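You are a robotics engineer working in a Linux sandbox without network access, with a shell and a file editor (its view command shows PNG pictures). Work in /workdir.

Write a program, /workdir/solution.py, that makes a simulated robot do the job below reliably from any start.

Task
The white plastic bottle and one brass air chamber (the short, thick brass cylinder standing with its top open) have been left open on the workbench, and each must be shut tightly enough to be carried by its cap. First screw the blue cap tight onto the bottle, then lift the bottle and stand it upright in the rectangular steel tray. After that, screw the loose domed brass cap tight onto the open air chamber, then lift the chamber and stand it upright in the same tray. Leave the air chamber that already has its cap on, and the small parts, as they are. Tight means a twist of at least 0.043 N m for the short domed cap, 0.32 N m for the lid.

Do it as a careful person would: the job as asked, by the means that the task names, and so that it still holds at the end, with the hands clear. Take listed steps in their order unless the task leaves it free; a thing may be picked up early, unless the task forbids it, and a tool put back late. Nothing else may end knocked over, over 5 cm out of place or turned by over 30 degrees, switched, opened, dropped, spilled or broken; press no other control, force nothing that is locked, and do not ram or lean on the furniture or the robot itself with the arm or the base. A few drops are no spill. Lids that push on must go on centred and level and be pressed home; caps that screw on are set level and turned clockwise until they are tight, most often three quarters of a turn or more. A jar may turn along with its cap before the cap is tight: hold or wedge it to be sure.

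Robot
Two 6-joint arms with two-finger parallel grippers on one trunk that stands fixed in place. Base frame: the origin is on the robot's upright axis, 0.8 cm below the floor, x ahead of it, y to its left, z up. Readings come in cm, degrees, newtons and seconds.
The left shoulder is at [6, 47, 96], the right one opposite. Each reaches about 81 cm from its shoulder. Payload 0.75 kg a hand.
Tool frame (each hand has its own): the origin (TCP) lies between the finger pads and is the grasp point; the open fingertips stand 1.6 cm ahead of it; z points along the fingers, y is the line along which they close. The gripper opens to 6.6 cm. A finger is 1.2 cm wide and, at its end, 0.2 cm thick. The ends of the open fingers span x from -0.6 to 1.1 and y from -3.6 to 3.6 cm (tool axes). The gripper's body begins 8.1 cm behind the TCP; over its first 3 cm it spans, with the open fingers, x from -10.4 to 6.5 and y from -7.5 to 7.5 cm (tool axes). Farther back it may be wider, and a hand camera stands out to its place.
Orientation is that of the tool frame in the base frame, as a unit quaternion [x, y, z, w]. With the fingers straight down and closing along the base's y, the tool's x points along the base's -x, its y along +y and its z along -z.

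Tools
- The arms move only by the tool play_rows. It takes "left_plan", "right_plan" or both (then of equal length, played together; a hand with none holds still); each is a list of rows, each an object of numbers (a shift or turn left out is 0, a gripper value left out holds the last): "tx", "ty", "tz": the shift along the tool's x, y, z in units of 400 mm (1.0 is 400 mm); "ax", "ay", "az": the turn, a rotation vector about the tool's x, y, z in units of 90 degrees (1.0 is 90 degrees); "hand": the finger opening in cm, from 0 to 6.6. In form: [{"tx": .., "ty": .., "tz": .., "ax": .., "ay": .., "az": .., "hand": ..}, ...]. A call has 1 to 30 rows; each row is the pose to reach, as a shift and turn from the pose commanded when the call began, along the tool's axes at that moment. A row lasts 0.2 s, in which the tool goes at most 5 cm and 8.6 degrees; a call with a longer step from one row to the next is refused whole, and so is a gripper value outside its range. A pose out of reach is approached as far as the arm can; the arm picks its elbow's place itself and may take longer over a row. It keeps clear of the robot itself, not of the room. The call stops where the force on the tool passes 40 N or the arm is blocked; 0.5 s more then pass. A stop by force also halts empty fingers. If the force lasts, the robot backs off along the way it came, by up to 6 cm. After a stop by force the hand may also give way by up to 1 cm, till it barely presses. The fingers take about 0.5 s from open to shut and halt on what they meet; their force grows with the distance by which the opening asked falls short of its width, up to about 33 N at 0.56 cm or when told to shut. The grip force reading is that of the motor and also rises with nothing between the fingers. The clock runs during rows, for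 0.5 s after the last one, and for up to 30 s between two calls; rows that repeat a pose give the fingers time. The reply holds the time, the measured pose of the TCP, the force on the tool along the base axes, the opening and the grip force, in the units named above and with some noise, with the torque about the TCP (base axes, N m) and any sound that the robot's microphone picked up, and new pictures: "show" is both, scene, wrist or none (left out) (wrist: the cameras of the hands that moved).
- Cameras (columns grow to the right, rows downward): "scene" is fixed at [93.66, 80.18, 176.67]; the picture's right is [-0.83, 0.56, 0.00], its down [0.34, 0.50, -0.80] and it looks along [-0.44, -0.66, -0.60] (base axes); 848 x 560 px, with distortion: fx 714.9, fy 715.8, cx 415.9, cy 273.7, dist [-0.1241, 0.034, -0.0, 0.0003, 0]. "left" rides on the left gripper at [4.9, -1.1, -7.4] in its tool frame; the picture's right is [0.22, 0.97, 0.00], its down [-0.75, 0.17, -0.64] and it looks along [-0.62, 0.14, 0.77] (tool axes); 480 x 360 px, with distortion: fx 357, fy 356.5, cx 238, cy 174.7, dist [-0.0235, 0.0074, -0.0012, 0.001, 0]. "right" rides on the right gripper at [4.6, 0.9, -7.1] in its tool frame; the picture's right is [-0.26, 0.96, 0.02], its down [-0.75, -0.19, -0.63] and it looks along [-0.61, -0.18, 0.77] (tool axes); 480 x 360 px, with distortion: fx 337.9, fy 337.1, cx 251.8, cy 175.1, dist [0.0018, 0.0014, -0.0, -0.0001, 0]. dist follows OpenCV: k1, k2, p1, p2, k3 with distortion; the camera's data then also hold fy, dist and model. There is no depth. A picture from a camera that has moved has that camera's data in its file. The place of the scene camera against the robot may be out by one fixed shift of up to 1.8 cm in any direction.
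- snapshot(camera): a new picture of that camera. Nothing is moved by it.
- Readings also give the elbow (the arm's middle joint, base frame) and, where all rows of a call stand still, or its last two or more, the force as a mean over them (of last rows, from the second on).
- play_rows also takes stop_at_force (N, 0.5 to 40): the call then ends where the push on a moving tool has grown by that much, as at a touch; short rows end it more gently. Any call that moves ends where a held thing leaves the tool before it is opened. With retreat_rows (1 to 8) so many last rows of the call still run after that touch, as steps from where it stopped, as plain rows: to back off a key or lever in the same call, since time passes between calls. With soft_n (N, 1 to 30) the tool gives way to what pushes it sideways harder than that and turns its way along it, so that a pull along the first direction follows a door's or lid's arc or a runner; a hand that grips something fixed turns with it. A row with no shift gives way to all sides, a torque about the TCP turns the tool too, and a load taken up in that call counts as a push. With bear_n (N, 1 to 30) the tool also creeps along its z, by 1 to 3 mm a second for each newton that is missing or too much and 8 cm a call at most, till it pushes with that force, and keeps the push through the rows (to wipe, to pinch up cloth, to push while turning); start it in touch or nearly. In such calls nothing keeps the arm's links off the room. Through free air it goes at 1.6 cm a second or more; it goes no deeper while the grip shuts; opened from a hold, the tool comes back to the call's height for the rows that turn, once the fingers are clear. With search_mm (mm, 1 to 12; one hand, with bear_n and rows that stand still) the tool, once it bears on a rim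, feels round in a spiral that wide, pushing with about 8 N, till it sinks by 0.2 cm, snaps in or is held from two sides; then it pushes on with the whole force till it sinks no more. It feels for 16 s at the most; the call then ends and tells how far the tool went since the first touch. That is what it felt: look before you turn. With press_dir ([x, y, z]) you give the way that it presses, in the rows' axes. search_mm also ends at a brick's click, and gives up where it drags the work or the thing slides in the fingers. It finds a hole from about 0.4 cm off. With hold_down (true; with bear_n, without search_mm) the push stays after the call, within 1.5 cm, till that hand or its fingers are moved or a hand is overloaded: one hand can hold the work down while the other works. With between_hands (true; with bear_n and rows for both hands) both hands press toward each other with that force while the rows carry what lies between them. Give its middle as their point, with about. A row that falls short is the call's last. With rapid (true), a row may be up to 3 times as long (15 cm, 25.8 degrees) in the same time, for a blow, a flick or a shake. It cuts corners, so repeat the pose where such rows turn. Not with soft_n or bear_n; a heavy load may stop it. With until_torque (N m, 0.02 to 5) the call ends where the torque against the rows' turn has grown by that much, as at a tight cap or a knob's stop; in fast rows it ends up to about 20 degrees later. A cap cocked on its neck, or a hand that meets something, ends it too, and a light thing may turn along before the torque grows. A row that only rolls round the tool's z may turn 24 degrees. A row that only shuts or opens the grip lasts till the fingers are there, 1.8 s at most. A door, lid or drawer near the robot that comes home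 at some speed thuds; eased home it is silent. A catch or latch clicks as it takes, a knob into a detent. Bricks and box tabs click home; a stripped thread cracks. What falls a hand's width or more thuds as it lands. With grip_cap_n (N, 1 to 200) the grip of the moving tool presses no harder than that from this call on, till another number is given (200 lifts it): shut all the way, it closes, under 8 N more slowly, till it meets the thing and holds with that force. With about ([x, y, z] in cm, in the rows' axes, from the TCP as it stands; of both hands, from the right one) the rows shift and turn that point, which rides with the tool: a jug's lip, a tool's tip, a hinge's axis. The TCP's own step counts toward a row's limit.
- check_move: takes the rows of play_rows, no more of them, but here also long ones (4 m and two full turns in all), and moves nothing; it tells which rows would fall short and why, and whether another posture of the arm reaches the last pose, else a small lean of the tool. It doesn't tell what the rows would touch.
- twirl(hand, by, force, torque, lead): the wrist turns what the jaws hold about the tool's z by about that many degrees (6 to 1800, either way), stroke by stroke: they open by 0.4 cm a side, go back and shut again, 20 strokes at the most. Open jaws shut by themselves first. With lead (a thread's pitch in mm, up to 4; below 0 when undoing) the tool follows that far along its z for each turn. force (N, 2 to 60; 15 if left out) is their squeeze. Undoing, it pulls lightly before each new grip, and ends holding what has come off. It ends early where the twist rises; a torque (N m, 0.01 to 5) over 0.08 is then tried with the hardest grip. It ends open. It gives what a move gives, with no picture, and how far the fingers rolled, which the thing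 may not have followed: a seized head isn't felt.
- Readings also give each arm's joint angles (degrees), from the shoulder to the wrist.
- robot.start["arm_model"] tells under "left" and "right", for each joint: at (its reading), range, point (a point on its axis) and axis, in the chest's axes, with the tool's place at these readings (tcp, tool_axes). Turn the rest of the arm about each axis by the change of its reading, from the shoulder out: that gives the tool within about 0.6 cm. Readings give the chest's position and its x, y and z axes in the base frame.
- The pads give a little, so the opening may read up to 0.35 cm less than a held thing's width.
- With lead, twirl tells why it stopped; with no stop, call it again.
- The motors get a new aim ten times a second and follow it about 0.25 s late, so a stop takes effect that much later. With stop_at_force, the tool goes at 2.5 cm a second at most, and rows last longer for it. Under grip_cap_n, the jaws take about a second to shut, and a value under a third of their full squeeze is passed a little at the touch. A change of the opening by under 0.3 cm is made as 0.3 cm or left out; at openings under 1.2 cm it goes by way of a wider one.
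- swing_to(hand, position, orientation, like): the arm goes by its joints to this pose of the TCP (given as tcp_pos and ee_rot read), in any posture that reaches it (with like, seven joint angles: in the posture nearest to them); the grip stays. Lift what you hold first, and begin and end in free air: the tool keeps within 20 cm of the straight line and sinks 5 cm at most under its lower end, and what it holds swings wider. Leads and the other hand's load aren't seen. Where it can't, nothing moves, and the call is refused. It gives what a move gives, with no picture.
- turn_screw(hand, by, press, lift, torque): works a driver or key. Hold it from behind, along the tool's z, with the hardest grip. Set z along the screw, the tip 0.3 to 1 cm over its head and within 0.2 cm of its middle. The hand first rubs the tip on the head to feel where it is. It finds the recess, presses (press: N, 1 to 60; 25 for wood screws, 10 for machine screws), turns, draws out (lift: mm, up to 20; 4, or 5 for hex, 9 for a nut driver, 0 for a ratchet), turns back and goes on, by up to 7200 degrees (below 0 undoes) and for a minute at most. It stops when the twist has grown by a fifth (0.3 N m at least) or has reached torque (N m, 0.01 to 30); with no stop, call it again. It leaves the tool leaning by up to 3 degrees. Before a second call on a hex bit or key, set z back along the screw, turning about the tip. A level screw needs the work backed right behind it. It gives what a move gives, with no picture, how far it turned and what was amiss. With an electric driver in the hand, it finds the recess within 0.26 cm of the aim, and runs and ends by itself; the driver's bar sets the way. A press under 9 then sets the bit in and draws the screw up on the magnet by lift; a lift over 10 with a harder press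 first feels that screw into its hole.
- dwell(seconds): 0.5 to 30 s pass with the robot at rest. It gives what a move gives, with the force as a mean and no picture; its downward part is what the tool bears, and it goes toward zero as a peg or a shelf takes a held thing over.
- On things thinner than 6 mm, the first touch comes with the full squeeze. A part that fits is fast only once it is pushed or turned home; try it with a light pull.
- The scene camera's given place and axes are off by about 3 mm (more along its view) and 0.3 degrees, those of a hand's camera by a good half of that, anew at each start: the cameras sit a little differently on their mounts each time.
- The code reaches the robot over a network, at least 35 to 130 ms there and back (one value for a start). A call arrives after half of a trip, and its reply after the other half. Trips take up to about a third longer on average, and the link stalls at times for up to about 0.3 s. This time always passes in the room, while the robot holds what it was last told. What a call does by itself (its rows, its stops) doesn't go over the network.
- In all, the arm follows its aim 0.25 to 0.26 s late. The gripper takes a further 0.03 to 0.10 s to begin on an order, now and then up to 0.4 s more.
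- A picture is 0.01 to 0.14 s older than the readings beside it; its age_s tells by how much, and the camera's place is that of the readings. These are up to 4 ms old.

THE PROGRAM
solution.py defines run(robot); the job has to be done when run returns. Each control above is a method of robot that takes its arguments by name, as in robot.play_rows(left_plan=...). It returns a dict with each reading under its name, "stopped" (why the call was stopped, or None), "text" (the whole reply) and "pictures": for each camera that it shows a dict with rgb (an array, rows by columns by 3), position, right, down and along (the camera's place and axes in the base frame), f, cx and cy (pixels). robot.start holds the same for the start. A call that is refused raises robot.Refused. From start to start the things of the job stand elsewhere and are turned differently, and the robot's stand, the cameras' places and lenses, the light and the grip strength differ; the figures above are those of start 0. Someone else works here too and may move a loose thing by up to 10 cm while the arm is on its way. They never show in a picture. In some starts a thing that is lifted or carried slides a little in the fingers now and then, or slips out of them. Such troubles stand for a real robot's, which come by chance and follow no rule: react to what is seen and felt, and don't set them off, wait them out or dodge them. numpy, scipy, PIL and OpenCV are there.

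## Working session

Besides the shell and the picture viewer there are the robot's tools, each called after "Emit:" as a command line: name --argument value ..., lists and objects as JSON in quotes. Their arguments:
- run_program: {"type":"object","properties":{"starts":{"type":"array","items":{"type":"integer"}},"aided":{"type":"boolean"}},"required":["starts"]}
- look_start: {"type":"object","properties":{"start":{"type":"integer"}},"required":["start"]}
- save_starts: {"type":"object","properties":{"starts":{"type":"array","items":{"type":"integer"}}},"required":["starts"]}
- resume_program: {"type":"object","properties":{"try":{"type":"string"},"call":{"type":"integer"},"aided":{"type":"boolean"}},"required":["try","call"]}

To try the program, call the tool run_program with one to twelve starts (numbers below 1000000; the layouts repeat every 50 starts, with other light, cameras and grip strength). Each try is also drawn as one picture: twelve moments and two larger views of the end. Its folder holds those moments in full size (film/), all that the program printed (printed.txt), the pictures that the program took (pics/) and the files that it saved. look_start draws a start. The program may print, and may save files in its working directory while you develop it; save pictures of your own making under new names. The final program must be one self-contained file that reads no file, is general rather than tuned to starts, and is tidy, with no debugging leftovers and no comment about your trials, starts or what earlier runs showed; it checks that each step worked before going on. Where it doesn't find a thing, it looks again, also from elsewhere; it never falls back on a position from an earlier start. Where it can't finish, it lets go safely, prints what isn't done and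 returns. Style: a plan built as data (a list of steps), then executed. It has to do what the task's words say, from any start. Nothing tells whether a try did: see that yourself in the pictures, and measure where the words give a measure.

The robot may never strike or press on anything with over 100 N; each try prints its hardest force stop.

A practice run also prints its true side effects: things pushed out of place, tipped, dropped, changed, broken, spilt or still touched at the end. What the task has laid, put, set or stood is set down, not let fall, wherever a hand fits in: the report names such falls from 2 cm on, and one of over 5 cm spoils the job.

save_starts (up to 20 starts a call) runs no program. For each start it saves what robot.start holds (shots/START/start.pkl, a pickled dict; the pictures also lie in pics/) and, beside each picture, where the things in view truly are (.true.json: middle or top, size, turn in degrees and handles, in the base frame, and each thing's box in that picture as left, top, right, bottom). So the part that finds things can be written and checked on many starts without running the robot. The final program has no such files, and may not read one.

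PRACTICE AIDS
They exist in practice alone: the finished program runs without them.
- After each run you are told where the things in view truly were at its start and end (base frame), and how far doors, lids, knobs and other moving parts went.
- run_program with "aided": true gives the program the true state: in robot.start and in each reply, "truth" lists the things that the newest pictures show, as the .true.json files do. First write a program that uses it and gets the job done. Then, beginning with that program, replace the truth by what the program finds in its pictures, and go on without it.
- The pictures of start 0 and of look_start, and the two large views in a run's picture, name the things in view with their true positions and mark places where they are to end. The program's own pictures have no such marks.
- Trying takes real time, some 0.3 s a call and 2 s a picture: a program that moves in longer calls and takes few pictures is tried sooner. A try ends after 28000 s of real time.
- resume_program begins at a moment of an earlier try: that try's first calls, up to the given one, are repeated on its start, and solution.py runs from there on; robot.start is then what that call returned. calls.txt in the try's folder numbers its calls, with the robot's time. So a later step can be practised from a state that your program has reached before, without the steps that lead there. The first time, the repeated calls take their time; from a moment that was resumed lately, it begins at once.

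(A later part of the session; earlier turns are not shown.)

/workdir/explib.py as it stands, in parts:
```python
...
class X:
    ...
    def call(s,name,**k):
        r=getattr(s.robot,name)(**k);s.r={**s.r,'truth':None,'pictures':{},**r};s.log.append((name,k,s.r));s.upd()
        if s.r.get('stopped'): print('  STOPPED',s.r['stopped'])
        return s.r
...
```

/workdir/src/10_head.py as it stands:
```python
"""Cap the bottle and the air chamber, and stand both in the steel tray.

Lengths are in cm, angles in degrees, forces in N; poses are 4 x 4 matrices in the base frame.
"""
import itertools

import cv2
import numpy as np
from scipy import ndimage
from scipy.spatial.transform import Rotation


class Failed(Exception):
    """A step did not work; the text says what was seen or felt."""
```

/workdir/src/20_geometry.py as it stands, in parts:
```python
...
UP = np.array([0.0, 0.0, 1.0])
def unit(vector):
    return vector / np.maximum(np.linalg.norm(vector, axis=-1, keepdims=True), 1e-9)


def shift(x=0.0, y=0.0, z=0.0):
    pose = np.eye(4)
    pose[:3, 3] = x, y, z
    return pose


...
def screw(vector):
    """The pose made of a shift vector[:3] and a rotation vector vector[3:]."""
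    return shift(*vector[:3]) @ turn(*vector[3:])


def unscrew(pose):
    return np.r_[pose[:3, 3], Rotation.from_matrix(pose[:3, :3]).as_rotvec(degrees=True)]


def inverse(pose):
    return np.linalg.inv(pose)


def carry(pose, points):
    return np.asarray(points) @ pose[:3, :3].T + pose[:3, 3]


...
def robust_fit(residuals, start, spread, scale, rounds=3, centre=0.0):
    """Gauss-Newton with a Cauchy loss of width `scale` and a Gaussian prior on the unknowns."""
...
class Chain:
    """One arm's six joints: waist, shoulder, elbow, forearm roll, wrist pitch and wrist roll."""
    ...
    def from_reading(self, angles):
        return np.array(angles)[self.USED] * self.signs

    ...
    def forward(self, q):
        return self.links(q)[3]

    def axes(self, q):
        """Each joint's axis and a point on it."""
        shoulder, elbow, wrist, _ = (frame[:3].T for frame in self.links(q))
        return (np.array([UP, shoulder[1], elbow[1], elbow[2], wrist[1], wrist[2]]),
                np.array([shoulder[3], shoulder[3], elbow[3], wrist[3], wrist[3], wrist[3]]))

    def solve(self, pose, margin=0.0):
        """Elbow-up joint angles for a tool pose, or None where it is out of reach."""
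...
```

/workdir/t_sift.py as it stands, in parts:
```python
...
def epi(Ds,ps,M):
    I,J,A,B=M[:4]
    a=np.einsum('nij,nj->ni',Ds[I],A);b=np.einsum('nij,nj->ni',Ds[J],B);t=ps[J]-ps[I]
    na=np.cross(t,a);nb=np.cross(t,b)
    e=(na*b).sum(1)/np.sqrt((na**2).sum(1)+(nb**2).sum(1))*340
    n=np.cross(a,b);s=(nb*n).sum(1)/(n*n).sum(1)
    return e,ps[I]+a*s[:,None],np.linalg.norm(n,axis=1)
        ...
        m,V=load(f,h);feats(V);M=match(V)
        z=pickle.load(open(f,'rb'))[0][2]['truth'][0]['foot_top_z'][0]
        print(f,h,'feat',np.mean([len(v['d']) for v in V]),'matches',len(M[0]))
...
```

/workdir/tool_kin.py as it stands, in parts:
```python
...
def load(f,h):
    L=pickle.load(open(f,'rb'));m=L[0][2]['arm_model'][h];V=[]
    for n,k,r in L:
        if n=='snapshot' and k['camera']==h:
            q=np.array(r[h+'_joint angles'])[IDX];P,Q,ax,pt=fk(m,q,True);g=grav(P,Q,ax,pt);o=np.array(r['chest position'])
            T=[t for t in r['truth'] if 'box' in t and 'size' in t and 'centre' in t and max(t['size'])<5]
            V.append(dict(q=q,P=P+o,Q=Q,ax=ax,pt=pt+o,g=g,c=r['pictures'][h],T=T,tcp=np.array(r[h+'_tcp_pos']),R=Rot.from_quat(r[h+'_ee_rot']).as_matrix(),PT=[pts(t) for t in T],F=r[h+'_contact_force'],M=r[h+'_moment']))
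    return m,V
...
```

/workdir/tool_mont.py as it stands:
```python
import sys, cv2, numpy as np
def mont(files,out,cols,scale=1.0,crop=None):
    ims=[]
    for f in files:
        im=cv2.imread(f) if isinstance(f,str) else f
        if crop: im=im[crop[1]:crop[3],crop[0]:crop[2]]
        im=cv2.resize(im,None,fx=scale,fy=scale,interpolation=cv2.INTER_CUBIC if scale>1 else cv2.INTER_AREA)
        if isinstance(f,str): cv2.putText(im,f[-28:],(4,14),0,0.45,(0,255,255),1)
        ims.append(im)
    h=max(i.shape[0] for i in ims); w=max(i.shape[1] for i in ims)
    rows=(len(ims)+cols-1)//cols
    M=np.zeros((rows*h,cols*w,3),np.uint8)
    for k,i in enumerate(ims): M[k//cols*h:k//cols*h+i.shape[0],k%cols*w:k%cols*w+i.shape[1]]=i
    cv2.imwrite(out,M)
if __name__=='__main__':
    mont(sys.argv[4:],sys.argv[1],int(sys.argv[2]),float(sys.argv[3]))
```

```bash
cd /workdir; cat > t_servo.py <<'E'
import pickle
exec(open('src/10_head.py').read()+open('src/20_geometry.py').read())
np.set_printoptions(precision=2,suppress=True,linewidth=200)
im=np.full((600,1500,3),255,np.uint8)
for f,col in (('006_start0',(255,0,0)),('006_start3',(0,160,0)),('006_start14',(0,0,255))):
    L=pickle.load(open(f'runs/{f}/log.pkl','rb'));st=L[0][2];c=Chain(st['arm_model']['left'],np.array([0,0,96.]))
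    R=[]
    for n,k,r in L:
        if 'cmd' in r:
            T=np.eye(4);T[:3,3]=r['left_tcp_pos'];T[:3,:3]=Rotation.from_quat(r['left_ee_rot']).as_matrix()
            q=c.solve(T);qc=c.solve(r['cmd']);ax,pt=c.axes(q)
            tau=(ax*(np.cross((T[:3,3]-pt)/100,r['left_contact_force'])+r['left_moment'])).sum(1)
            R.append((q,qc,tau,c.from_reading(r['left_joint angles'])))
    q,qc,tau,qr=np.array(R).transpose(1,0,2);lag=qc-q;dq=np.diff(q,axis=0)
    print(f,'read-ik',(qr-q).std(0))
    for j in range(6):
        a=np.polyfit(tau[:,j],lag[:,j],1);up=dq[:,j]>.1;dn=dq[:,j]<-.1
        print('  j',j,'deg/Nm',a,'res %.3f'%np.std(np.polyval(a,tau[:,j])-lag[:,j]),'lag up %.2f+-%.2f dn %.2f+-%.2f'%(lag[1:][up,j].mean(),lag[1:][up,j].std(),lag[1:][dn,j].mean(),lag[1:][dn,j].std()))
        for i in range(len(dq)):
            cv2.circle(im,(int(250+500*(j%3)+dq[i,j]*60),int(150+300*(j//3)-lag[i+1,j]*100)),3,col,1 if i%2 else -1)
for j in range(6):
    x,y=250+500*(j%3),150+300*(j//3);cv2.line(im,(x-200,y),(x+200,y),(0,0,0));cv2.line(im,(x,y-100),(x,y+100),(0,0,0))
cv2.imwrite('v/b.png',im)
E
python3 t_servo.py; python3 tool_mont.py v/a.png 6 0.66 $(ls runs/006_start3/pics/*{left,right}.png | grep -v 000_ | head -24)
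```

```text
006_start0 read-ik [0.03 0.06 0.09 0.05 0.08 0.05]
  j 0 deg/Nm [-0.36 -0.02] res 0.159 lag up 0.18+-0.11 dn -0.14+-0.17
  j 1 deg/Nm [ 0.3  -1.25] res 0.683 lag up -0.41+-0.60 dn -1.98+-0.25
  j 2 deg/Nm [-0.1  -0.45] res 0.269 lag up 0.07+-0.21 dn -0.98+-0.28
  j 3 deg/Nm [-0.35  0.04] res 0.206 lag up 0.18+-0.18 dn -0.15+-0.08
  j 4 deg/Nm [0.04 0.15] res 0.298 lag up 0.32+-0.20 dn -0.22+-0.24
  j 5 deg/Nm [-3.63  0.02] res 0.200 lag up 0.24+-0.13 dn -0.19+-0.17
006_start3 read-ik [0.04 0.04 0.07 0.05 0.07 0.05]
  j 0 deg/Nm [-0.3 -0. ] res 0.118 lag up 0.19+-0.07 dn -0.13+-0.09
  j 1 deg/Nm [ 0.24 -1.25] res 0.726 lag up -0.47+-0.86 dn -1.84+-0.53
  j 2 deg/Nm [-0.1 -0.4] res 0.227 lag up 0.02+-0.12 dn -0.87+-0.43
  j 3 deg/Nm [-0.25  0.06] res 0.188 lag up 0.22+-0.11 dn -0.08+-0.15
  j 4 deg/Nm [0.03 0.05] res 0.255 lag up 0.22+-0.22 dn -0.17+-0.13
  j 5 deg/Nm [-3.26  0.02] res 0.181 lag up 0.24+-0.16 dn -0.17+-0.12
006_start14 read-ik [0.03 0.05 0.06 0.06 0.06 0.04]
  j 0 deg/Nm [-0.25 -0.03] res 0.143 lag up 0.12+-0.14 dn -0.17+-0.12
  j 1 deg/Nm [ 0.19 -1.2 ] res 0.827 lag up 0.08+-0.29 dn -1.95+-0.34
  j 2 deg/Nm [-0.09 -0.5 ] res 0.413 lag up -0.08+-0.40 dn -0.88+-0.42
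  j 3 deg/Nm [-0.21  0.02] res 0.221 lag up 0.21+-0.13 dn -0.17+-0.12
  j 4 deg/Nm [0.04 0.03] res 0.297 lag up 0.17+-0.27 dn -0.22+-0.28
  j 5 deg/Nm [-1.94 -0.01] res 0.211 lag up 0.12+-0.20 dn -0.14+-0.17
```

View /workdir/v/a.png

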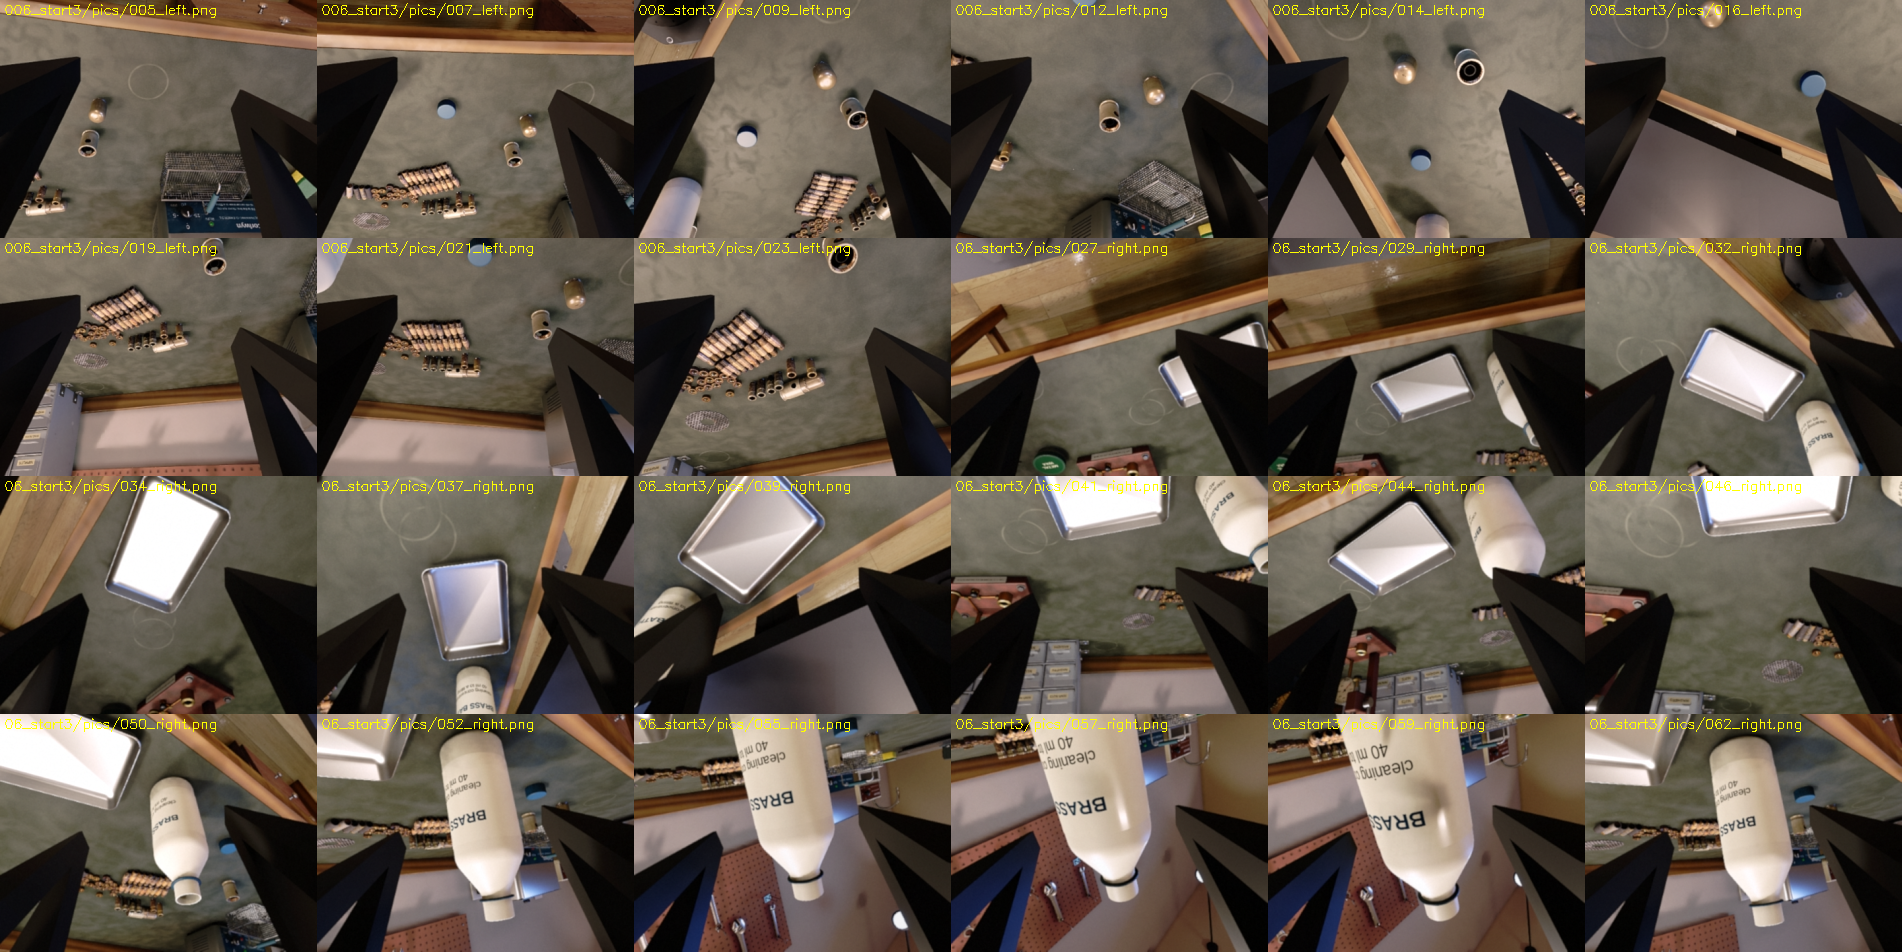

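View /workdir/v/b.png

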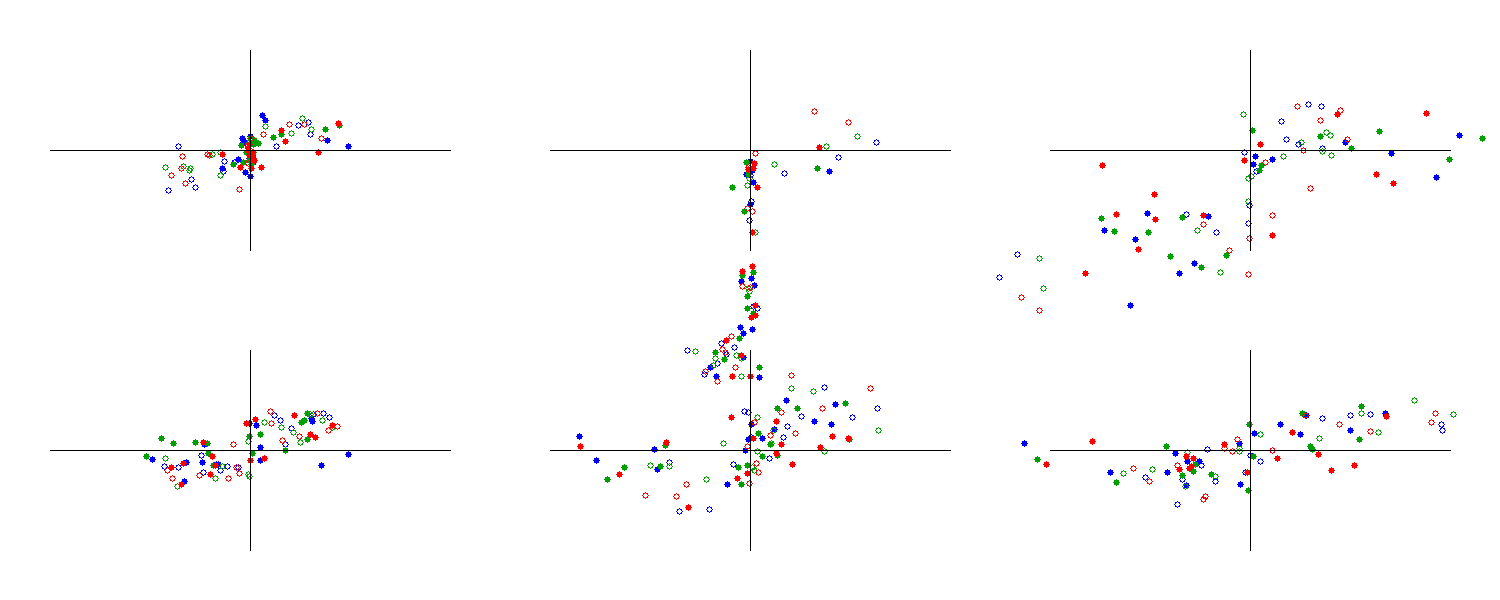

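```bash
cd /workdir; cat >> t_servo.py <<'E'
for i in range(22): print(i,*['| %6.2f %6.2f %5.2f %5.2f'%(qc[i,j],q[i,j],lag[i,j],tau[i,j]) for j in (0,1,2,4)])
E
python3 t_servo.py | tail -22; cat runs/006_start14/calls.txt | tail -5;  cat runs/006_start14/calls.txt | head -5; python3 -c "
import pickle
L=pickle.load(open('runs/006_start14/log.pkl','rb'))
print(L[3][2]['text'][:200]); print(L[3][2].keys())"
```

```text
0 | -39.84 -39.68 -0.17  0.45 |   7.84   8.56 -0.72 -1.46 |  66.42  66.55 -0.13 -2.88 | 105.36 105.53 -0.18 -1.17
1 | -39.70 -39.63 -0.07  0.08 |   7.10   8.66 -1.55  0.82 |  66.35  66.45 -0.10 -0.27 | 106.10 106.24 -0.14 -1.00
2 | -40.19 -39.80 -0.39  0.18 |  10.57  10.30  0.27  1.38 |  61.17  62.65 -1.48  4.86 | 107.88 107.46  0.42  2.99
3 | -38.69 -38.67 -0.02 -0.05 |   7.74  10.01 -2.26 -0.47 |  65.96  65.59  0.37 -5.11 | 105.86 106.44 -0.57 -3.59
4 | -40.08 -39.75 -0.33  0.41 |   7.55   9.55 -1.99 -0.57 |  65.71  65.84 -0.13 -5.18 | 106.41 106.54 -0.13 -3.81
5 | -39.74 -39.71 -0.02 -0.44 |   9.47   9.61 -0.14  1.64 |  63.57  64.26 -0.70  5.13 | 107.11 107.06  0.06  2.92
6 | -39.34 -39.49  0.15 -0.59 |   8.12   9.49 -1.37 -1.51 |  66.17  65.78  0.39 -3.65 | 104.86 105.31 -0.45 -1.79
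7 | -39.47 -39.30 -0.17 -0.61 |   7.93   9.59 -1.65  1.06 |  66.01  65.96  0.05 -0.87 | 107.07 106.96  0.11 -1.66
8 | -39.46 -39.32 -0.13  0.03 |   6.73   9.05 -2.32 -0.51 |  67.69  67.58  0.11 -5.27 | 105.56 105.91 -0.35 -3.60
9 | -39.33 -39.35  0.02  0.35 |   8.80   9.17 -0.37  1.43 |  64.96  65.12 -0.16  5.04 | 105.41 105.70 -0.29  3.32
10 | -40.66 -40.48 -0.18  0.19 |   8.54   9.13 -0.59 -1.87 |  66.35  65.91  0.44 -2.48 | 105.34 105.68 -0.34 -0.66
11 | -39.82 -39.90  0.08 -0.13 |   6.87   9.14 -2.27 -0.61 |  67.73  67.38  0.35 -5.33 | 105.41 105.64 -0.23 -3.69
12 | -40.65 -40.60 -0.05  0.13 |   6.73   8.91 -2.17 -0.69 |  68.85  68.55  0.30 -5.14 | 103.96 104.42 -0.47 -3.38
13 | -38.86 -39.12  0.26 -0.34 |   8.13   8.96 -0.82  2.18 |  65.68  66.32 -0.64  4.31 | 105.93 105.79  0.13  1.88
14 | -38.98 -39.09  0.12 -0.11 |   9.01   9.04 -0.03  1.39 |  64.80  65.54 -0.75  4.91 | 105.70 105.93 -0.23  3.34
15 | -39.15 -39.09 -0.06  0.12 |   8.92   9.11 -0.19  0.93 |  64.11  64.76 -0.65  3.38 | 107.13 107.11  0.02  2.01
16 | -40.65 -40.40 -0.25  0.24 |   8.90   9.07 -0.17  1.29 |  63.41  64.42 -1.00  4.39 | 108.03 107.87  0.17  2.52
17 | -40.90 -40.85 -0.04  0.17 |   7.95   9.12 -1.17 -1.05 |  66.47  66.81 -0.34 -3.85 | 105.09 105.05  0.04 -2.19
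18 | -39.55 -39.66  0.11 -0.24 |  10.57  10.19  0.38  1.69 |  61.71  63.31 -1.60  5.02 | 107.67 107.05  0.62  2.92
19 | -40.00 -39.82 -0.17  0.09 |   7.90   9.80 -1.90 -0.34 |  66.97  67.55 -0.58 -5.03 | 105.73 105.66  0.07 -3.54
20 | -39.82 -39.86  0.04 -0.66 |   7.62   9.49 -1.86  2.95 |  66.27  67.52 -1.24  1.22 | 106.01 105.74  0.27 -0.95
21 | -40.02 -39.83 -0.19  0.16 |   9.26   9.46 -0.20  1.84 |  63.54  64.78 -1.24  4.59 | 106.47 106.18  0.29  2.36
84 79.3 s play_rows
85 80.1 s play_rows
86 81.2 s play_rows
87 82.2 s play_rows
88 83.3 s play_rows
1 1.4 s swing_to
2 2.5 s swing_to
3 3.8 s swing_to
4 3.8 s snapshot
5 5.1 s swing_to
time_s: 3.8
left_tcp_pos: [19.88, 32.33, 116.02]
left_ee_rot: [0.0, 1.0, 0.005, -0.006]
left_contact_force: [-5.8, 6.0, -8.7]
left_moment: [0.34, 0.22, -0.02]
left_opening: 6.6
left_grasp_force: 0.2
l
dict_keys(['stopped', 'text', 'time_s', 'left_tcp_pos', 'left_ee_rot', 'left_contact_force', 'left_moment', 'left_opening', 'left_grasp_force', 'left_joint angles', 'left_elbow', 'right_tcp_pos', 'right_ee_rot', 'right_contact_force', 'right_moment', 'right_opening', 'right_grasp_force', 'right_joint angles', 'right_elbow', 'chest position', 'chest axes', 'truth', 'pictures'])
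```

```bash
cd /workdir; cat > src/30_camera.py <<'E'
# ---------------------------------------------------------------- pictures

FULL_OPEN = 6.6
# A finger in the tool frame, y counted from its pad: its three visible edges, and a hull round it.
FINGER_EDGES = np.array([[(0.904, 0.097, 1.594), (1.618, 1.542, -1.856)],
                         [(0.65, -0.05, 1.448), (0.18, -0.055, 1.439)],
                         [(-0.043, -0.05, 1.392), (-1.576, 0.367, -2.924)]])
FINGER_HULL = np.array([(0.92, 0.1, 1.62), (0.92, -0.05, 1.55), (-0.1, -0.06, 1.45),
                        (2.0, 2.3, -3.7), (-2.9, 0.72, -6.6), (-2.5, 2.8, -6.0), (0.0, 3.0, -5.5)])
FINGER_MIDDLE = np.array([0.0, -0.06, 0.0])


def finger_points(points, opening):
    """The points of one finger, placed on both fingers."""
    return np.array([(points + [0, opening / 2, 0]) * [1, side, 1] + FINGER_MIDDLE for side in (1, -1)])


def camera_pose(picture):
    pose = shift(*picture["position"])
    pose[:3, :3] = Rotation.from_matrix(np.column_stack([picture[k] for k in ("right", "down", "along")])).as_matrix()
    return pose


def sample(image, pixels, method=cv2.INTER_LINEAR):
    return cv2.remap(image, np.clip(pixels, -99, 9999).astype(np.float32), None, method)


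class View:
    """A hand camera's picture, with the place that the camera truly had."""

    def __init__(self, arm, picture):
        self.arm, self.joints, self.opening = arm, arm.joints(), arm.opening()
        self.read = camera_pose(picture) @ inverse(arm.mount)
        self.lens = np.array([[picture["f"], 0, picture["cx"]],
                              [0, picture.get("fy", picture["f"]), picture["cy"]], [0, 0, 1]])
        self.distortion = np.array(picture.get("dist", np.zeros(5)), float)
        self.rgb = np.asarray(picture["rgb"])
        self.set_image(self.rgb)
        self.place()
        self.mask_fingers()

    def set_image(self, rgb):
        self.smooth = cv2.GaussianBlur(rgb.astype(np.float32), (0, 0), 0.8)
        self.slopes = [cv2.Sobel(self.smooth, -1, *order, scale=0.125) for order in ((1, 0), (0, 1))]

    def place(self, play=np.eye(4)):
        self.tool = self.arm.correction(self.joints) @ self.read @ play
        self.pose = self.tool @ screw(self.arm.mount_error) @ self.arm.mount

    def mask_fingers(self):
        self.clear = np.zeros(self.rgb.shape[:2], np.uint8)
        self.clear[3:-3, 3:-3] = 1
        for finger in finger_points(FINGER_HULL, self.opening):
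            self.cover(self.clear, carry(self.tool, finger), 5)

    def cover(self, mask, points, border):
        """Blank out the convex hull of these points in a mask."""
        hull = cv2.convexHull(np.clip(self.project(points), -9999, 9999).round().astype(np.int32))
        cv2.fillConvexPoly(mask, hull, 0)
        cv2.polylines(mask, [hull], True, 0, 2 * border)

    def project(self, points):
        local = (points - self.pose[:3, 3]) @ self.pose[:3, :3]
        depth = np.maximum(local[..., 2], 1e-3)
        x, y = local[..., 0] / depth, local[..., 1] / depth
        k1, k2, p1, p2 = self.distortion[:4]
        r2 = np.minimum(x * x + y * y, 1.0)
        gain = 1 + k1 * r2 + k2 * r2 * r2 + 2 * np.clip(p1 * y + p2 * x, -0.01, 0.01)
        return np.stack([self.lens[0, 0] * (x * gain + p2 * r2) + self.lens[0, 2],
                         self.lens[1, 1] * (y * gain + p1 * r2) + self.lens[1, 2]], -1)

    def rays(self, pixels):
        """Unit vectors through these pixels, in the camera's axes."""
        flat = cv2.undistortPoints(np.reshape(pixels, (-1, 1, 2)).astype(float), self.lens, self.distortion)[:, 0]
        return unit(np.c_[flat, np.ones(len(flat))])

    def seek_edges(self, pixels, normals, polarity, reach):
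        """The best edge along each normal, and its strength. Polarity 1: brighter outside, 0: either way."""
        steps = np.arange(-np.ceil(reach) - 0.5, np.ceil(reach) + 0.6, 0.5)
        probes = pixels[:, None] + normals[:, None] * steps[:, None]
        gx, gy = (sample(slope, probes, cv2.INTER_CUBIC) for slope in self.slopes)
        nx, ny = normals.T[:, :, None, None]
        across, along = gx * nx + gy * ny, gx * ny - gy * nx
        strength = np.sqrt((across ** 2).mean(2)) - 0.7 * np.sqrt((along ** 2).mean(2))
        strength = np.where(across.mean(2) * np.reshape(polarity, (-1, 1)) < 0, 0.0, np.maximum(strength, 0.0))
        before, middle, after = strength[:, :-2], strength[:, 1:-1], strength[:, 2:]
        peaks = middle * (middle >= before) * (middle >= after)
        best = np.arange(len(pixels)), (np.sqrt(peaks) * np.exp(-0.5 * (steps[1:-1] / reach) ** 2)).argmax(1)
        fine = 0.25 * (after - before)[best] / np.maximum((2 * middle - before - after)[best], 1e-6)
        return pixels + normals * (steps[1:-1][best[1]] + np.clip(fine, -0.25, 0.25))[:, None], peaks[best]


E
cat > src/40_calib.py <<'E'
# ---------------------------------------------------------------- calibration of the arms from their own pictures

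OFFSET_SPREAD = [0.5, 0.6, 0.8, 3.0, 2.0, 2.5]
SAG_SPREAD = [0.3, 0.4, 0.8, 0.8]
MOUNT_SPREAD = [0.17, 0.15, 0.2, 0.18, 0.18, 0.18]
PLAY_SPREAD = [0.03, 0.03, 0.03, 0.08, 0.08, 0.08]


def fit_mount(arm, views):
    """Find how the camera sits on its bracket from the open fingers' edges; returns their residuals."""
    view = copy.copy(views[0])
    view.set_image(np.median([v.rgb for v in views], axis=0))
    ends = finger_points(FINGER_EDGES, FULL_OPEN).reshape(6, 2, 3)
    points = np.linspace(ends[:, 0], ends[:, 1], 10, axis=1)[:, 1:-1]

    def pixels():
        view.place()
        return view.project(carry(view.tool, points))

    def misses(mount_error=None):
        if mount_error is not None:
            arm.mount_error = mount_error
        return ((pixels().reshape(-1, 2) - edges) * normals).sum(1) * (strength > 1.5)

    for reach in (28, 14, 6, 3):
        lines = pixels()
        outward = unit(lines[:, -1] - lines[:, 0])[:, ::-1] * [1, -1] * np.array([1, -1, -1, -1, 1, 1])[:, None]
        normals = np.repeat(outward, lines.shape[1], axis=0)
        edges, strength = view.seek_edges(lines.reshape(-1, 2), normals, 1, reach)
        arm.mount_error = robust_fit(misses, arm.mount_error, MOUNT_SPREAD, reach / 3, rounds=5)
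    for each in views:
        each.place()
        each.mask_fingers()
    return misses


def match_features(views, per_pair=90):
    """Features seen twice: the two views' numbers and the two rays."""
    sift = cv2.SIFT_create(1200, contrastThreshold=0.006, sigma=1.8, enable_precise_upscale=True)
    found = {}
    for i, view in enumerate(views):
        keys, marks = sift.detectAndCompute(cv2.cvtColor(view.rgb, cv2.COLOR_RGB2GRAY),
                                            cv2.erode(view.clear, np.ones((9, 9))))
        if len(keys) > 10:
            found[i] = view.rays([k.pt for k in keys]), np.sqrt(marks / marks.sum(1, keepdims=True))
    matches = []
    for i, j in itertools.combinations(found, 2):
        distance = np.sqrt(np.maximum(2 - 2 * found[i][1] @ found[j][1].T, 1e-9))
        partner, nearest = distance.argmin(1), np.partition(distance, 1, axis=1)
        ratio = np.where(distance.argmin(0)[partner] == np.arange(len(partner)), nearest[:, 0] / nearest[:, 1], 1)
        matches += [(i, j, found[i][0][k], found[j][0][partner[k]])
                    for k in ratio.argsort()[:per_pair] if ratio[k] < 0.75]
    if len(matches) < 100:
        raise Failed("the hand cameras show too little to calibrate the arms")
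    return [np.array(column) for column in zip(*matches)]


def triangulate(views, matches):
    """For each match: by how many pixels the rays miss, where they meet, and pixels per cm of height."""
    first, second, a, b = matches
    poses = np.array([view.pose for view in views])
    a, b = np.einsum("nij,nj->ni", poses[first, :3, :3], a), np.einsum("nij,nj->ni", poses[second, :3, :3], b)
    base = poses[second, :3, 3] - poses[first, :3, 3]
    na, nb, normal = np.cross(base, a), np.cross(base, b), np.cross(a, b)
    focal, parallax = views[0].lens[0, 0], np.linalg.norm(normal, axis=1) + 1e-6
    miss = focal * (na * b).sum(1) / np.sqrt((na ** 2 + nb ** 2).sum(1) + 1e-9)
    depth = (nb * normal).sum(1) / parallax ** 2
    return miss, poses[first, :3, 3] + a * depth[:, None], focal * parallax / np.maximum(depth, 5.0) * (depth > 5)


def commonest(values, width):
    """The middle of the densest cluster of values."""
    values = np.sort(values)
    counts = np.searchsorted(values, values + width) - np.arange(len(values))
    return float(np.median(values[counts.argmax():][:counts.max()]))


def calibrate(arms, views):
    """Fit joint offsets, sag and camera mounts so that all pictures agree; returns the bench's height."""
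    finger_misses = [fit_mount(arm, [v for v in views if v.arm is arm]) for arm in arms]
    matches = match_features(views)
    spread = (OFFSET_SPREAD + SAG_SPREAD + MOUNT_SPREAD) * len(arms) + [1000.0]
    level = len(spread) - 1
    x, on_bench = np.zeros(len(spread)), 0.0

    def misses(x):
        for arm, part in zip(arms, x[:level].reshape(len(arms), -1)):
            arm.offsets, arm.sag, arm.mount_error = np.split(part, [6, 10])
        for view, play in itertools.zip_longest(views, x[level + 1:].reshape(-1, 6), fillvalue=np.zeros(6)):
            view.place(screw(play))
        miss, points, _ = triangulate(views, matches)
        return np.concatenate([miss, (points[:, 2] - x[level]) * on_bench] + [each() for each in finger_misses])

    for scale in (20, 8, 3, 1.2):
        x = robust_fit(misses, x, spread, scale)
    good = np.abs(misses(x)[:len(matches[0])]) < 4
    matches = [column[good] for column in matches]
    spread, x = spread + PLAY_SPREAD * len(views), np.r_[x, np.zeros(6 * len(views))]
    for band in (0.0, 0.35, 0.2):
        miss, points, sharpness = triangulate(views, matches)
        x[level] = commonest(points[(np.abs(miss) < 1.5) & (sharpness > 2), 2], 0.3)
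        on_bench = 0.5 * sharpness * (np.abs(points[:, 2] - x[level]) < band)
        x = robust_fit(misses, x, spread, 0.8, rounds=2)
    if np.sum(np.abs(misses(x)[:len(matches[0])]) < 1) < 100:
        raise Failed("the hand cameras' pictures do not agree with each other")
    return x[level]


E
sed -i 's/^import itertools/import copy\nimport itertools/' src/10_head.py
cat > src/60_arm.py <<'E'
# ---------------------------------------------------------------- the arms

STICTION = np.array([0.12, 1.0, 0.4, 0.12, 0.15, 0.15])  # how far each joint's aim must lead it to move it
DROOP = np.array([0.0, 0.9, 0.45, 0.0, 0.0, 0.0])        # how far each joint hangs below its aim
ROW_UNITS = {"tx": 40.0, "ty": 40.0, "tz": 40.0, "ax": 90.0, "ay": 90.0, "az": 90.0}


def row(move=np.zeros(6), **more):
    return {key: float(value / size) for (key, size), value in zip(ROW_UNITS.items(), move)} | more


class Link:
    """Passes calls to the robot and keeps its newest readings."""

    def __init__(self, robot):
        self.robot, self.readings = robot, dict(robot.start)

    def __call__(self, control, **arguments):
        try:
            reply = getattr(self.robot, control)(**arguments)
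        except self.robot.Refused as refusal:
            raise Failed(f"{control} was refused: {refusal}") from None
        self.readings.update(reply)
        return reply


class Arm:
    """An arm that is told true poses: it allows for its joints' offsets and stiction."""

    def __init__(self, link, side):
        self.link, self.side = link, side
        self.chain = Chain(link.readings["arm_model"][side], np.array(link.readings["chest position"]))
        self.mount = inverse(self.read()) @ camera_pose(link.readings["pictures"][side])
        self.offsets, self.sag, self.mount_error = np.zeros(6), np.zeros(4), np.zeros(6)
        self.slack = np.zeros(6)

    def reading(self, name):
        return np.array(self.link.readings[f"{self.side}_{name}"], float)

    def joints(self):
        return self.chain.from_reading(self.reading("joint angles"))

    def opening(self):
        return float(self.reading("opening"))

    def read(self):
        pose = shift(*self.reading("tcp_pos"))
        pose[:3, :3] = Rotation.from_quat(self.reading("ee_rot")).as_matrix()
        return pose

    def joint_errors(self, q):
        """True minus read joint angles: a fixed offset, and a sag that goes with the hand's leverage."""
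        axes, points = self.chain.axes(q)
        leverage = np.cross(points[5] + 0.5 * self.chain.hand * axes[5] - points, -UP)
        return self.offsets + np.r_[0, self.sag / [40, 30, 10, 10], 0] * (leverage * axes).sum(1)

    def correction(self, q):
        return self.chain.forward(q + self.joint_errors(q)) @ inverse(self.chain.forward(q))

    def tool(self):
        return self.correction(self.joints()) @ self.read()

    def look(self):
        return View(self, self.link("snapshot", camera=self.side)["pictures"][self.side])


E
cat > offl.py <<'E'
import glob,pickle,time,sys
exec(''.join(open(f).read() for f in sorted(glob.glob('/workdir/src/*.py'))))
from tool_mont import mont
np.set_printoptions(precision=2,suppress=True,linewidth=200)
class Fake:
    def __init__(s,st): s.start=st
def replay(run):
    L=pickle.load(open(f'/workdir/runs/{run}/log.pkl','rb'))
    link=Link(Fake(L[0][2]));arms={h:Arm(link,h) for h in('left','right')};V=[]
    for i,(n,k,r) in enumerate(L):
        link.readings.update(r)
        for h,p in (r.get('pictures') or {}).items():
            if h in arms:
                if isinstance(p['rgb'],bytes): p=dict(p,rgb=cv2.imdecode(np.frombuffer(p['rgb'],np.uint8),1))
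                v=View(arms[h],p);v.call=i;v.truth=r.get('truth');V.append(v)
    return L,arms,V
def tr(L): return {t['name']:t for t in L[0][2]['truth']}
E
cat > t_cal.py <<'E'
from offl import *
for run in sys.argv[1:]:
    L,arms,V=replay(run);t=time.time()
    z=calibrate(list(arms.values()),V)
    print(run,'z',z,tr(L)['lid']['foot_top_z'][0],'t',time.time()-t)
    for a in arms.values():print(a.offsets,a.sag,a.mount_error)
    M=match_features(V);e,P,s=triangulate(V,M);ok=abs(e)<1
    print(len(e),ok.mean(),np.median(abs(e)),'on bench',np.sum(ok&(abs(P[:,2]-z)<.2)))
    pl=np.array([unscrew(inverse(v.arm.correction(v.joints)@v.read)@v.tool) for v in V]);print('play',pl.std(0),abs(pl).max(0))
    print([int(np.sum(ok&((M[0]==i)|(M[1]==i)))) for i in range(len(V))])
    pickle.dump((z,V,tr(L)),open(f'runs/{run}/cal.pkl','wb'))
E
export OMP_NUM_THREADS=1 OPENBLAS_NUM_THREADS=1; python3 t_cal.py 006_start0 006_start3 006_start14
```

```text
006_start0 z 88.82430630218114 88.8 t 18.13351583480835
[ 1.13 -0.19  0.46 -2.91 -0.79 -1.66] [-0.1   0.1  -0.27  0.01] [ 0.12 -0.2  -0.33 -0.06 -0.23 -0.22]
[ 0.47  0.05 -0.13 -0.72 -0.95  1.08] [ 0.03 -0.09  0.01 -0.04] [ 0.15 -0.15  0.09  0.06  0.03 -0.02]
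6120 0.6591503267973856 0.3766075785528008 on bench 777
play [0.01 0.01 0.   0.03 0.03 0.02] [0.03 0.04 0.01 0.06 0.07 0.06]
[558, 502, 218, 394, 195, 169, 44, 33, 489, 332, 386, 296, 549, 247, 198, 20, 12, 604, 419, 506, 373, 286, 257, 198, 171, 252, 360]
006_start3 z 87.53015763937185 87.7 t 17.383118867874146
[-1.64  0.29  0.01  4.47  0.7  -0.44] [ 0.05  0.06 -0.04 -0.  ] [-0.2   0.31 -0.   -0.25 -0.08 -0.28]
[ 0.43  0.6  -0.27 -0.95  1.41  2.21] [-0.09 -0.06  0.09  0.13] [ 0.17  0.03 -0.1  -0.24 -0.04  0.02]
5459 0.6759479758197472 0.3424076235112774 on bench 975
play [0.01 0.01 0.01 0.02 0.03 0.03] [0.02 0.02 0.01 0.07 0.07 0.09]
[394, 506, 276, 472, 206, 297, 61, 59, 518, 368, 350, 228, 406, 176, 96, 40, 24, 531, 301, 252, 269, 242, 308, 231, 206, 263, 300]
006_start14 z 88.71523777080904 89.0 t 18.3571560382843
[-0.9   0.13  0.2   2.62 -0.18  0.58] [ 0.04 -0.11  0.03  0.03] [ 0.3  -0.02 -0.27 -0.23  0.05 -0.17]
[-0.33  0.01  0.36  1.4  -0.66 -0.87] [-0.    0.09 -0.04 -0.13] [ 0.04  0.03  0.01 -0.13 -0.06 -0.07]
4690 0.608955223880597 0.4383730694676378 on bench 679
play [0.01 0.01 0.01 0.03 0.02 0.02] [0.03 0.02 0.01 0.05 0.05 0.06]
[30, 414, 335, 428, 231, 213, 56, 53, 512, 298, 355, 172, 306, 128, 87, 20, 10, 297, 181, 216, 191, 215, 219, 192, 179, 223, 151]
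```

```bash
cd /workdir
python3 - <<'E'
s=open('src/40_calib.py').read()
s=s.replace("SAG_SPREAD = [0.3, 0.4, 0.8, 0.8]\n","").replace("PLAY_SPREAD = [0.03, 0.03, 0.03, 0.08, 0.08, 0.08]\n","").replace("[0.5, 0.6, 0.8, 3.0","[1.0, 0.6, 0.6, 3.0")
s=s[:s.index('def calibrate')]+'''def calibrate(arms, views):
    """Fit joint offsets and camera mounts so that all pictures agree; returns the bench's height."""
    finger_misses = [fit_mount(arm, [v for v in views if v.arm is arm]) for arm in arms]
    matches = match_features(views)
    spread = (OFFSET_SPREAD + MOUNT_SPREAD) * len(arms) + [1000.0]
    x, on_bench = np.zeros(len(spread)), 0.0

    def misses(x):
        for arm, part in zip(arms, x[:-1].reshape(len(arms), 2, 6)):
            arm.offsets, arm.mount_error = part
        for view in views:
            view.place()
        miss, points, _ = triangulate(views, matches)
        return np.concatenate([miss, (points[:, 2] - x[-1]) * on_bench] + [each() for each in finger_misses])

    for scale in (20, 8, 3, 1.2):
        x = robust_fit(misses, x, spread, scale)
    for band in (0.0, 0.35, 0.2):
        miss, points, sharpness = triangulate(views, matches)
        x[-1] = commonest(points[(np.abs(miss) < 1.5) & (sharpness > 2), 2], 0.3)
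        on_bench = 0.5 * sharpness * (np.abs(miss) < 1.5) * (np.abs(points[:, 2] - x[-1]) < band)
        x = robust_fit(misses, x, spread, 0.6)
    if np.sum(np.abs(misses(x)[:len(matches[0])]) < 1) < 100:
        raise Failed("the hand cameras' pictures do not agree with each other")
    return x[-1]


'''
open('src/40_calib.py','w').write(s)
s=open('src/30_camera.py').read()
s=s.replace("def place(self, play=np.eye(4)):","def place(self):").replace(" @ self.read @ play"," @ self.read")
open('src/30_camera.py','w').write(s)
s=open('src/60_arm.py').read()
a=s.index("    def joint_errors");b=s.index("    def correction")
s=s[:a]+s[b:]
s=s.replace("q + self.joint_errors(q)","q + self.offsets").replace("self.offsets, self.sag, self.mount_error = np.zeros(6), np.zeros(4), np.zeros(6)","self.offsets, self.mount_error = np.zeros(6), np.zeros(6)")
open('src/60_arm.py','w').write(s)
s=open('t_cal.py').read()
s=s.replace("a.sag,","").replace("    pl=np","    #pl=np").replace("    print([int","    #print([int")
open('t_cal.py','w').write(s)
E
export OMP_NUM_THREADS=1 OPENBLAS_NUM_THREADS=1; python3 t_cal.py 006_start0 006_start3 006_start14 & python3 t_cal.py 005_start1 005_start3 005_start18; wait
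cat > t_sl.py <<'E'
from offl import *
ims=[]
for run in sys.argv[1:]:
    z,V,T=pickle.load(open(f'runs/{run}/cal.pkl','rb'));V=V[:20]
    g=np.stack(np.meshgrid(np.arange(15,72,.15),np.arange(-40,45,.15),indexing='ij'),-1)
    for h in (1.6,4.2,9):
        P=np.dstack([g,np.full(g.shape[:2],z+h)]).astype(np.float32);S=[]
        for v in V:
            u=v.project(P);m=sample(v.clear,u,cv2.INTER_NEAREST)>0;s=sample(v.smooth,u)
            if m.sum()<100:continue
            s=s/np.median(s[m],0)*80;s[~m]=np.nan;S.append(s)
        S=np.sort(S,0);n=(~np.isnan(S)).sum(0)
        ims.append(np.nan_to_num(np.take_along_axis(S,(n//2)[None],0)[0]).clip(0,255).astype(np.uint8)[::-1,::-1,::-1])
mont(ims,'v/a.png',3)
E
python3 t_sl.py 006_start0 006_start3 006_start14
```

```text
006_start0 z 88.84913176152814 88.8 t 7.17569899559021
[ 1.28 -0.36  0.56 -2.9  -0.72 -1.52] [ 0.11 -0.2  -0.31 -0.11 -0.26 -0.24]
[ 0.52  0.03 -0.26 -0.72 -0.99  1.06] [ 0.13 -0.15  0.12  0.02  0.1   0.03]
6120 0.6547385620915033 0.45496126720615526 on bench 694
006_start3 z 87.55720168944157 87.7 t 6.617545127868652
[-1.72  0.28  0.21  4.44  0.51 -0.44] [-0.21  0.31  0.02 -0.26 -0.15 -0.28]
[ 0.42  0.31 -0.17 -0.89  1.36  2.3 ] [ 0.17  0.03 -0.09 -0.26  0.    0.01]
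5459 0.6713683824876351 0.3887264101549881 on bench 856
006_start14 z 88.75210102866141 89.0 t 6.8703389167785645
[-0.84  0.29  0.    2.6  -0.2   0.65] [ 0.29 -0.02 -0.26 -0.29 -0.04 -0.2 ]
[-0.43  0.03  0.35  1.41 -0.6  -0.99] [ 0.03  0.03  0.02 -0.11 -0.1  -0.05]
4690 0.6025586353944563 0.5011192901646297 on bench 652
005_start1 z 86.81403632009182 87.3 t 19.16520643234253
[ 1.26  0.94 -0.9  -4.62 -2.28 -3.82] [ 0.22 -0.04 -0.29  0.13  0.41  0.37]
[-1.41  0.43  0.08  2.42 -1.26 -0.93] [ 0.35  0.01 -0.41 -0.36  0.13  0.35]
34748 0.7703464947622884 0.4350176275344426 on bench 3748
005_start3 z 87.51477134630633 87.7 t 17.899513006210327
[-1.74  0.26  0.25  4.45  0.56 -0.45] [-0.21  0.33  0.05 -0.29 -0.13 -0.19]
[ 0.4   0.2  -0.16 -0.92  1.41  2.37] [ 0.17  0.03 -0.1  -0.33  0.19 -0.06]
37318 0.8315022241277668 0.26461953191994914 on bench 6414
005_start18 z 87.8666707493917 87.7 t 15.157299757003784
[-1.53  0.32 -0.96  2.54 -0.18  0.81] [-0.13 -0.15 -0.1  -0.05 -0.11 -0.06]
[-0.71 -0.29  0.18  0.64  0.5  -4.22] [ 0.21  0.24 -0.7  -0.06 -0.12  0.64]
31749 0.6463510661753126 0.6565211356476992 on bench 2429
```

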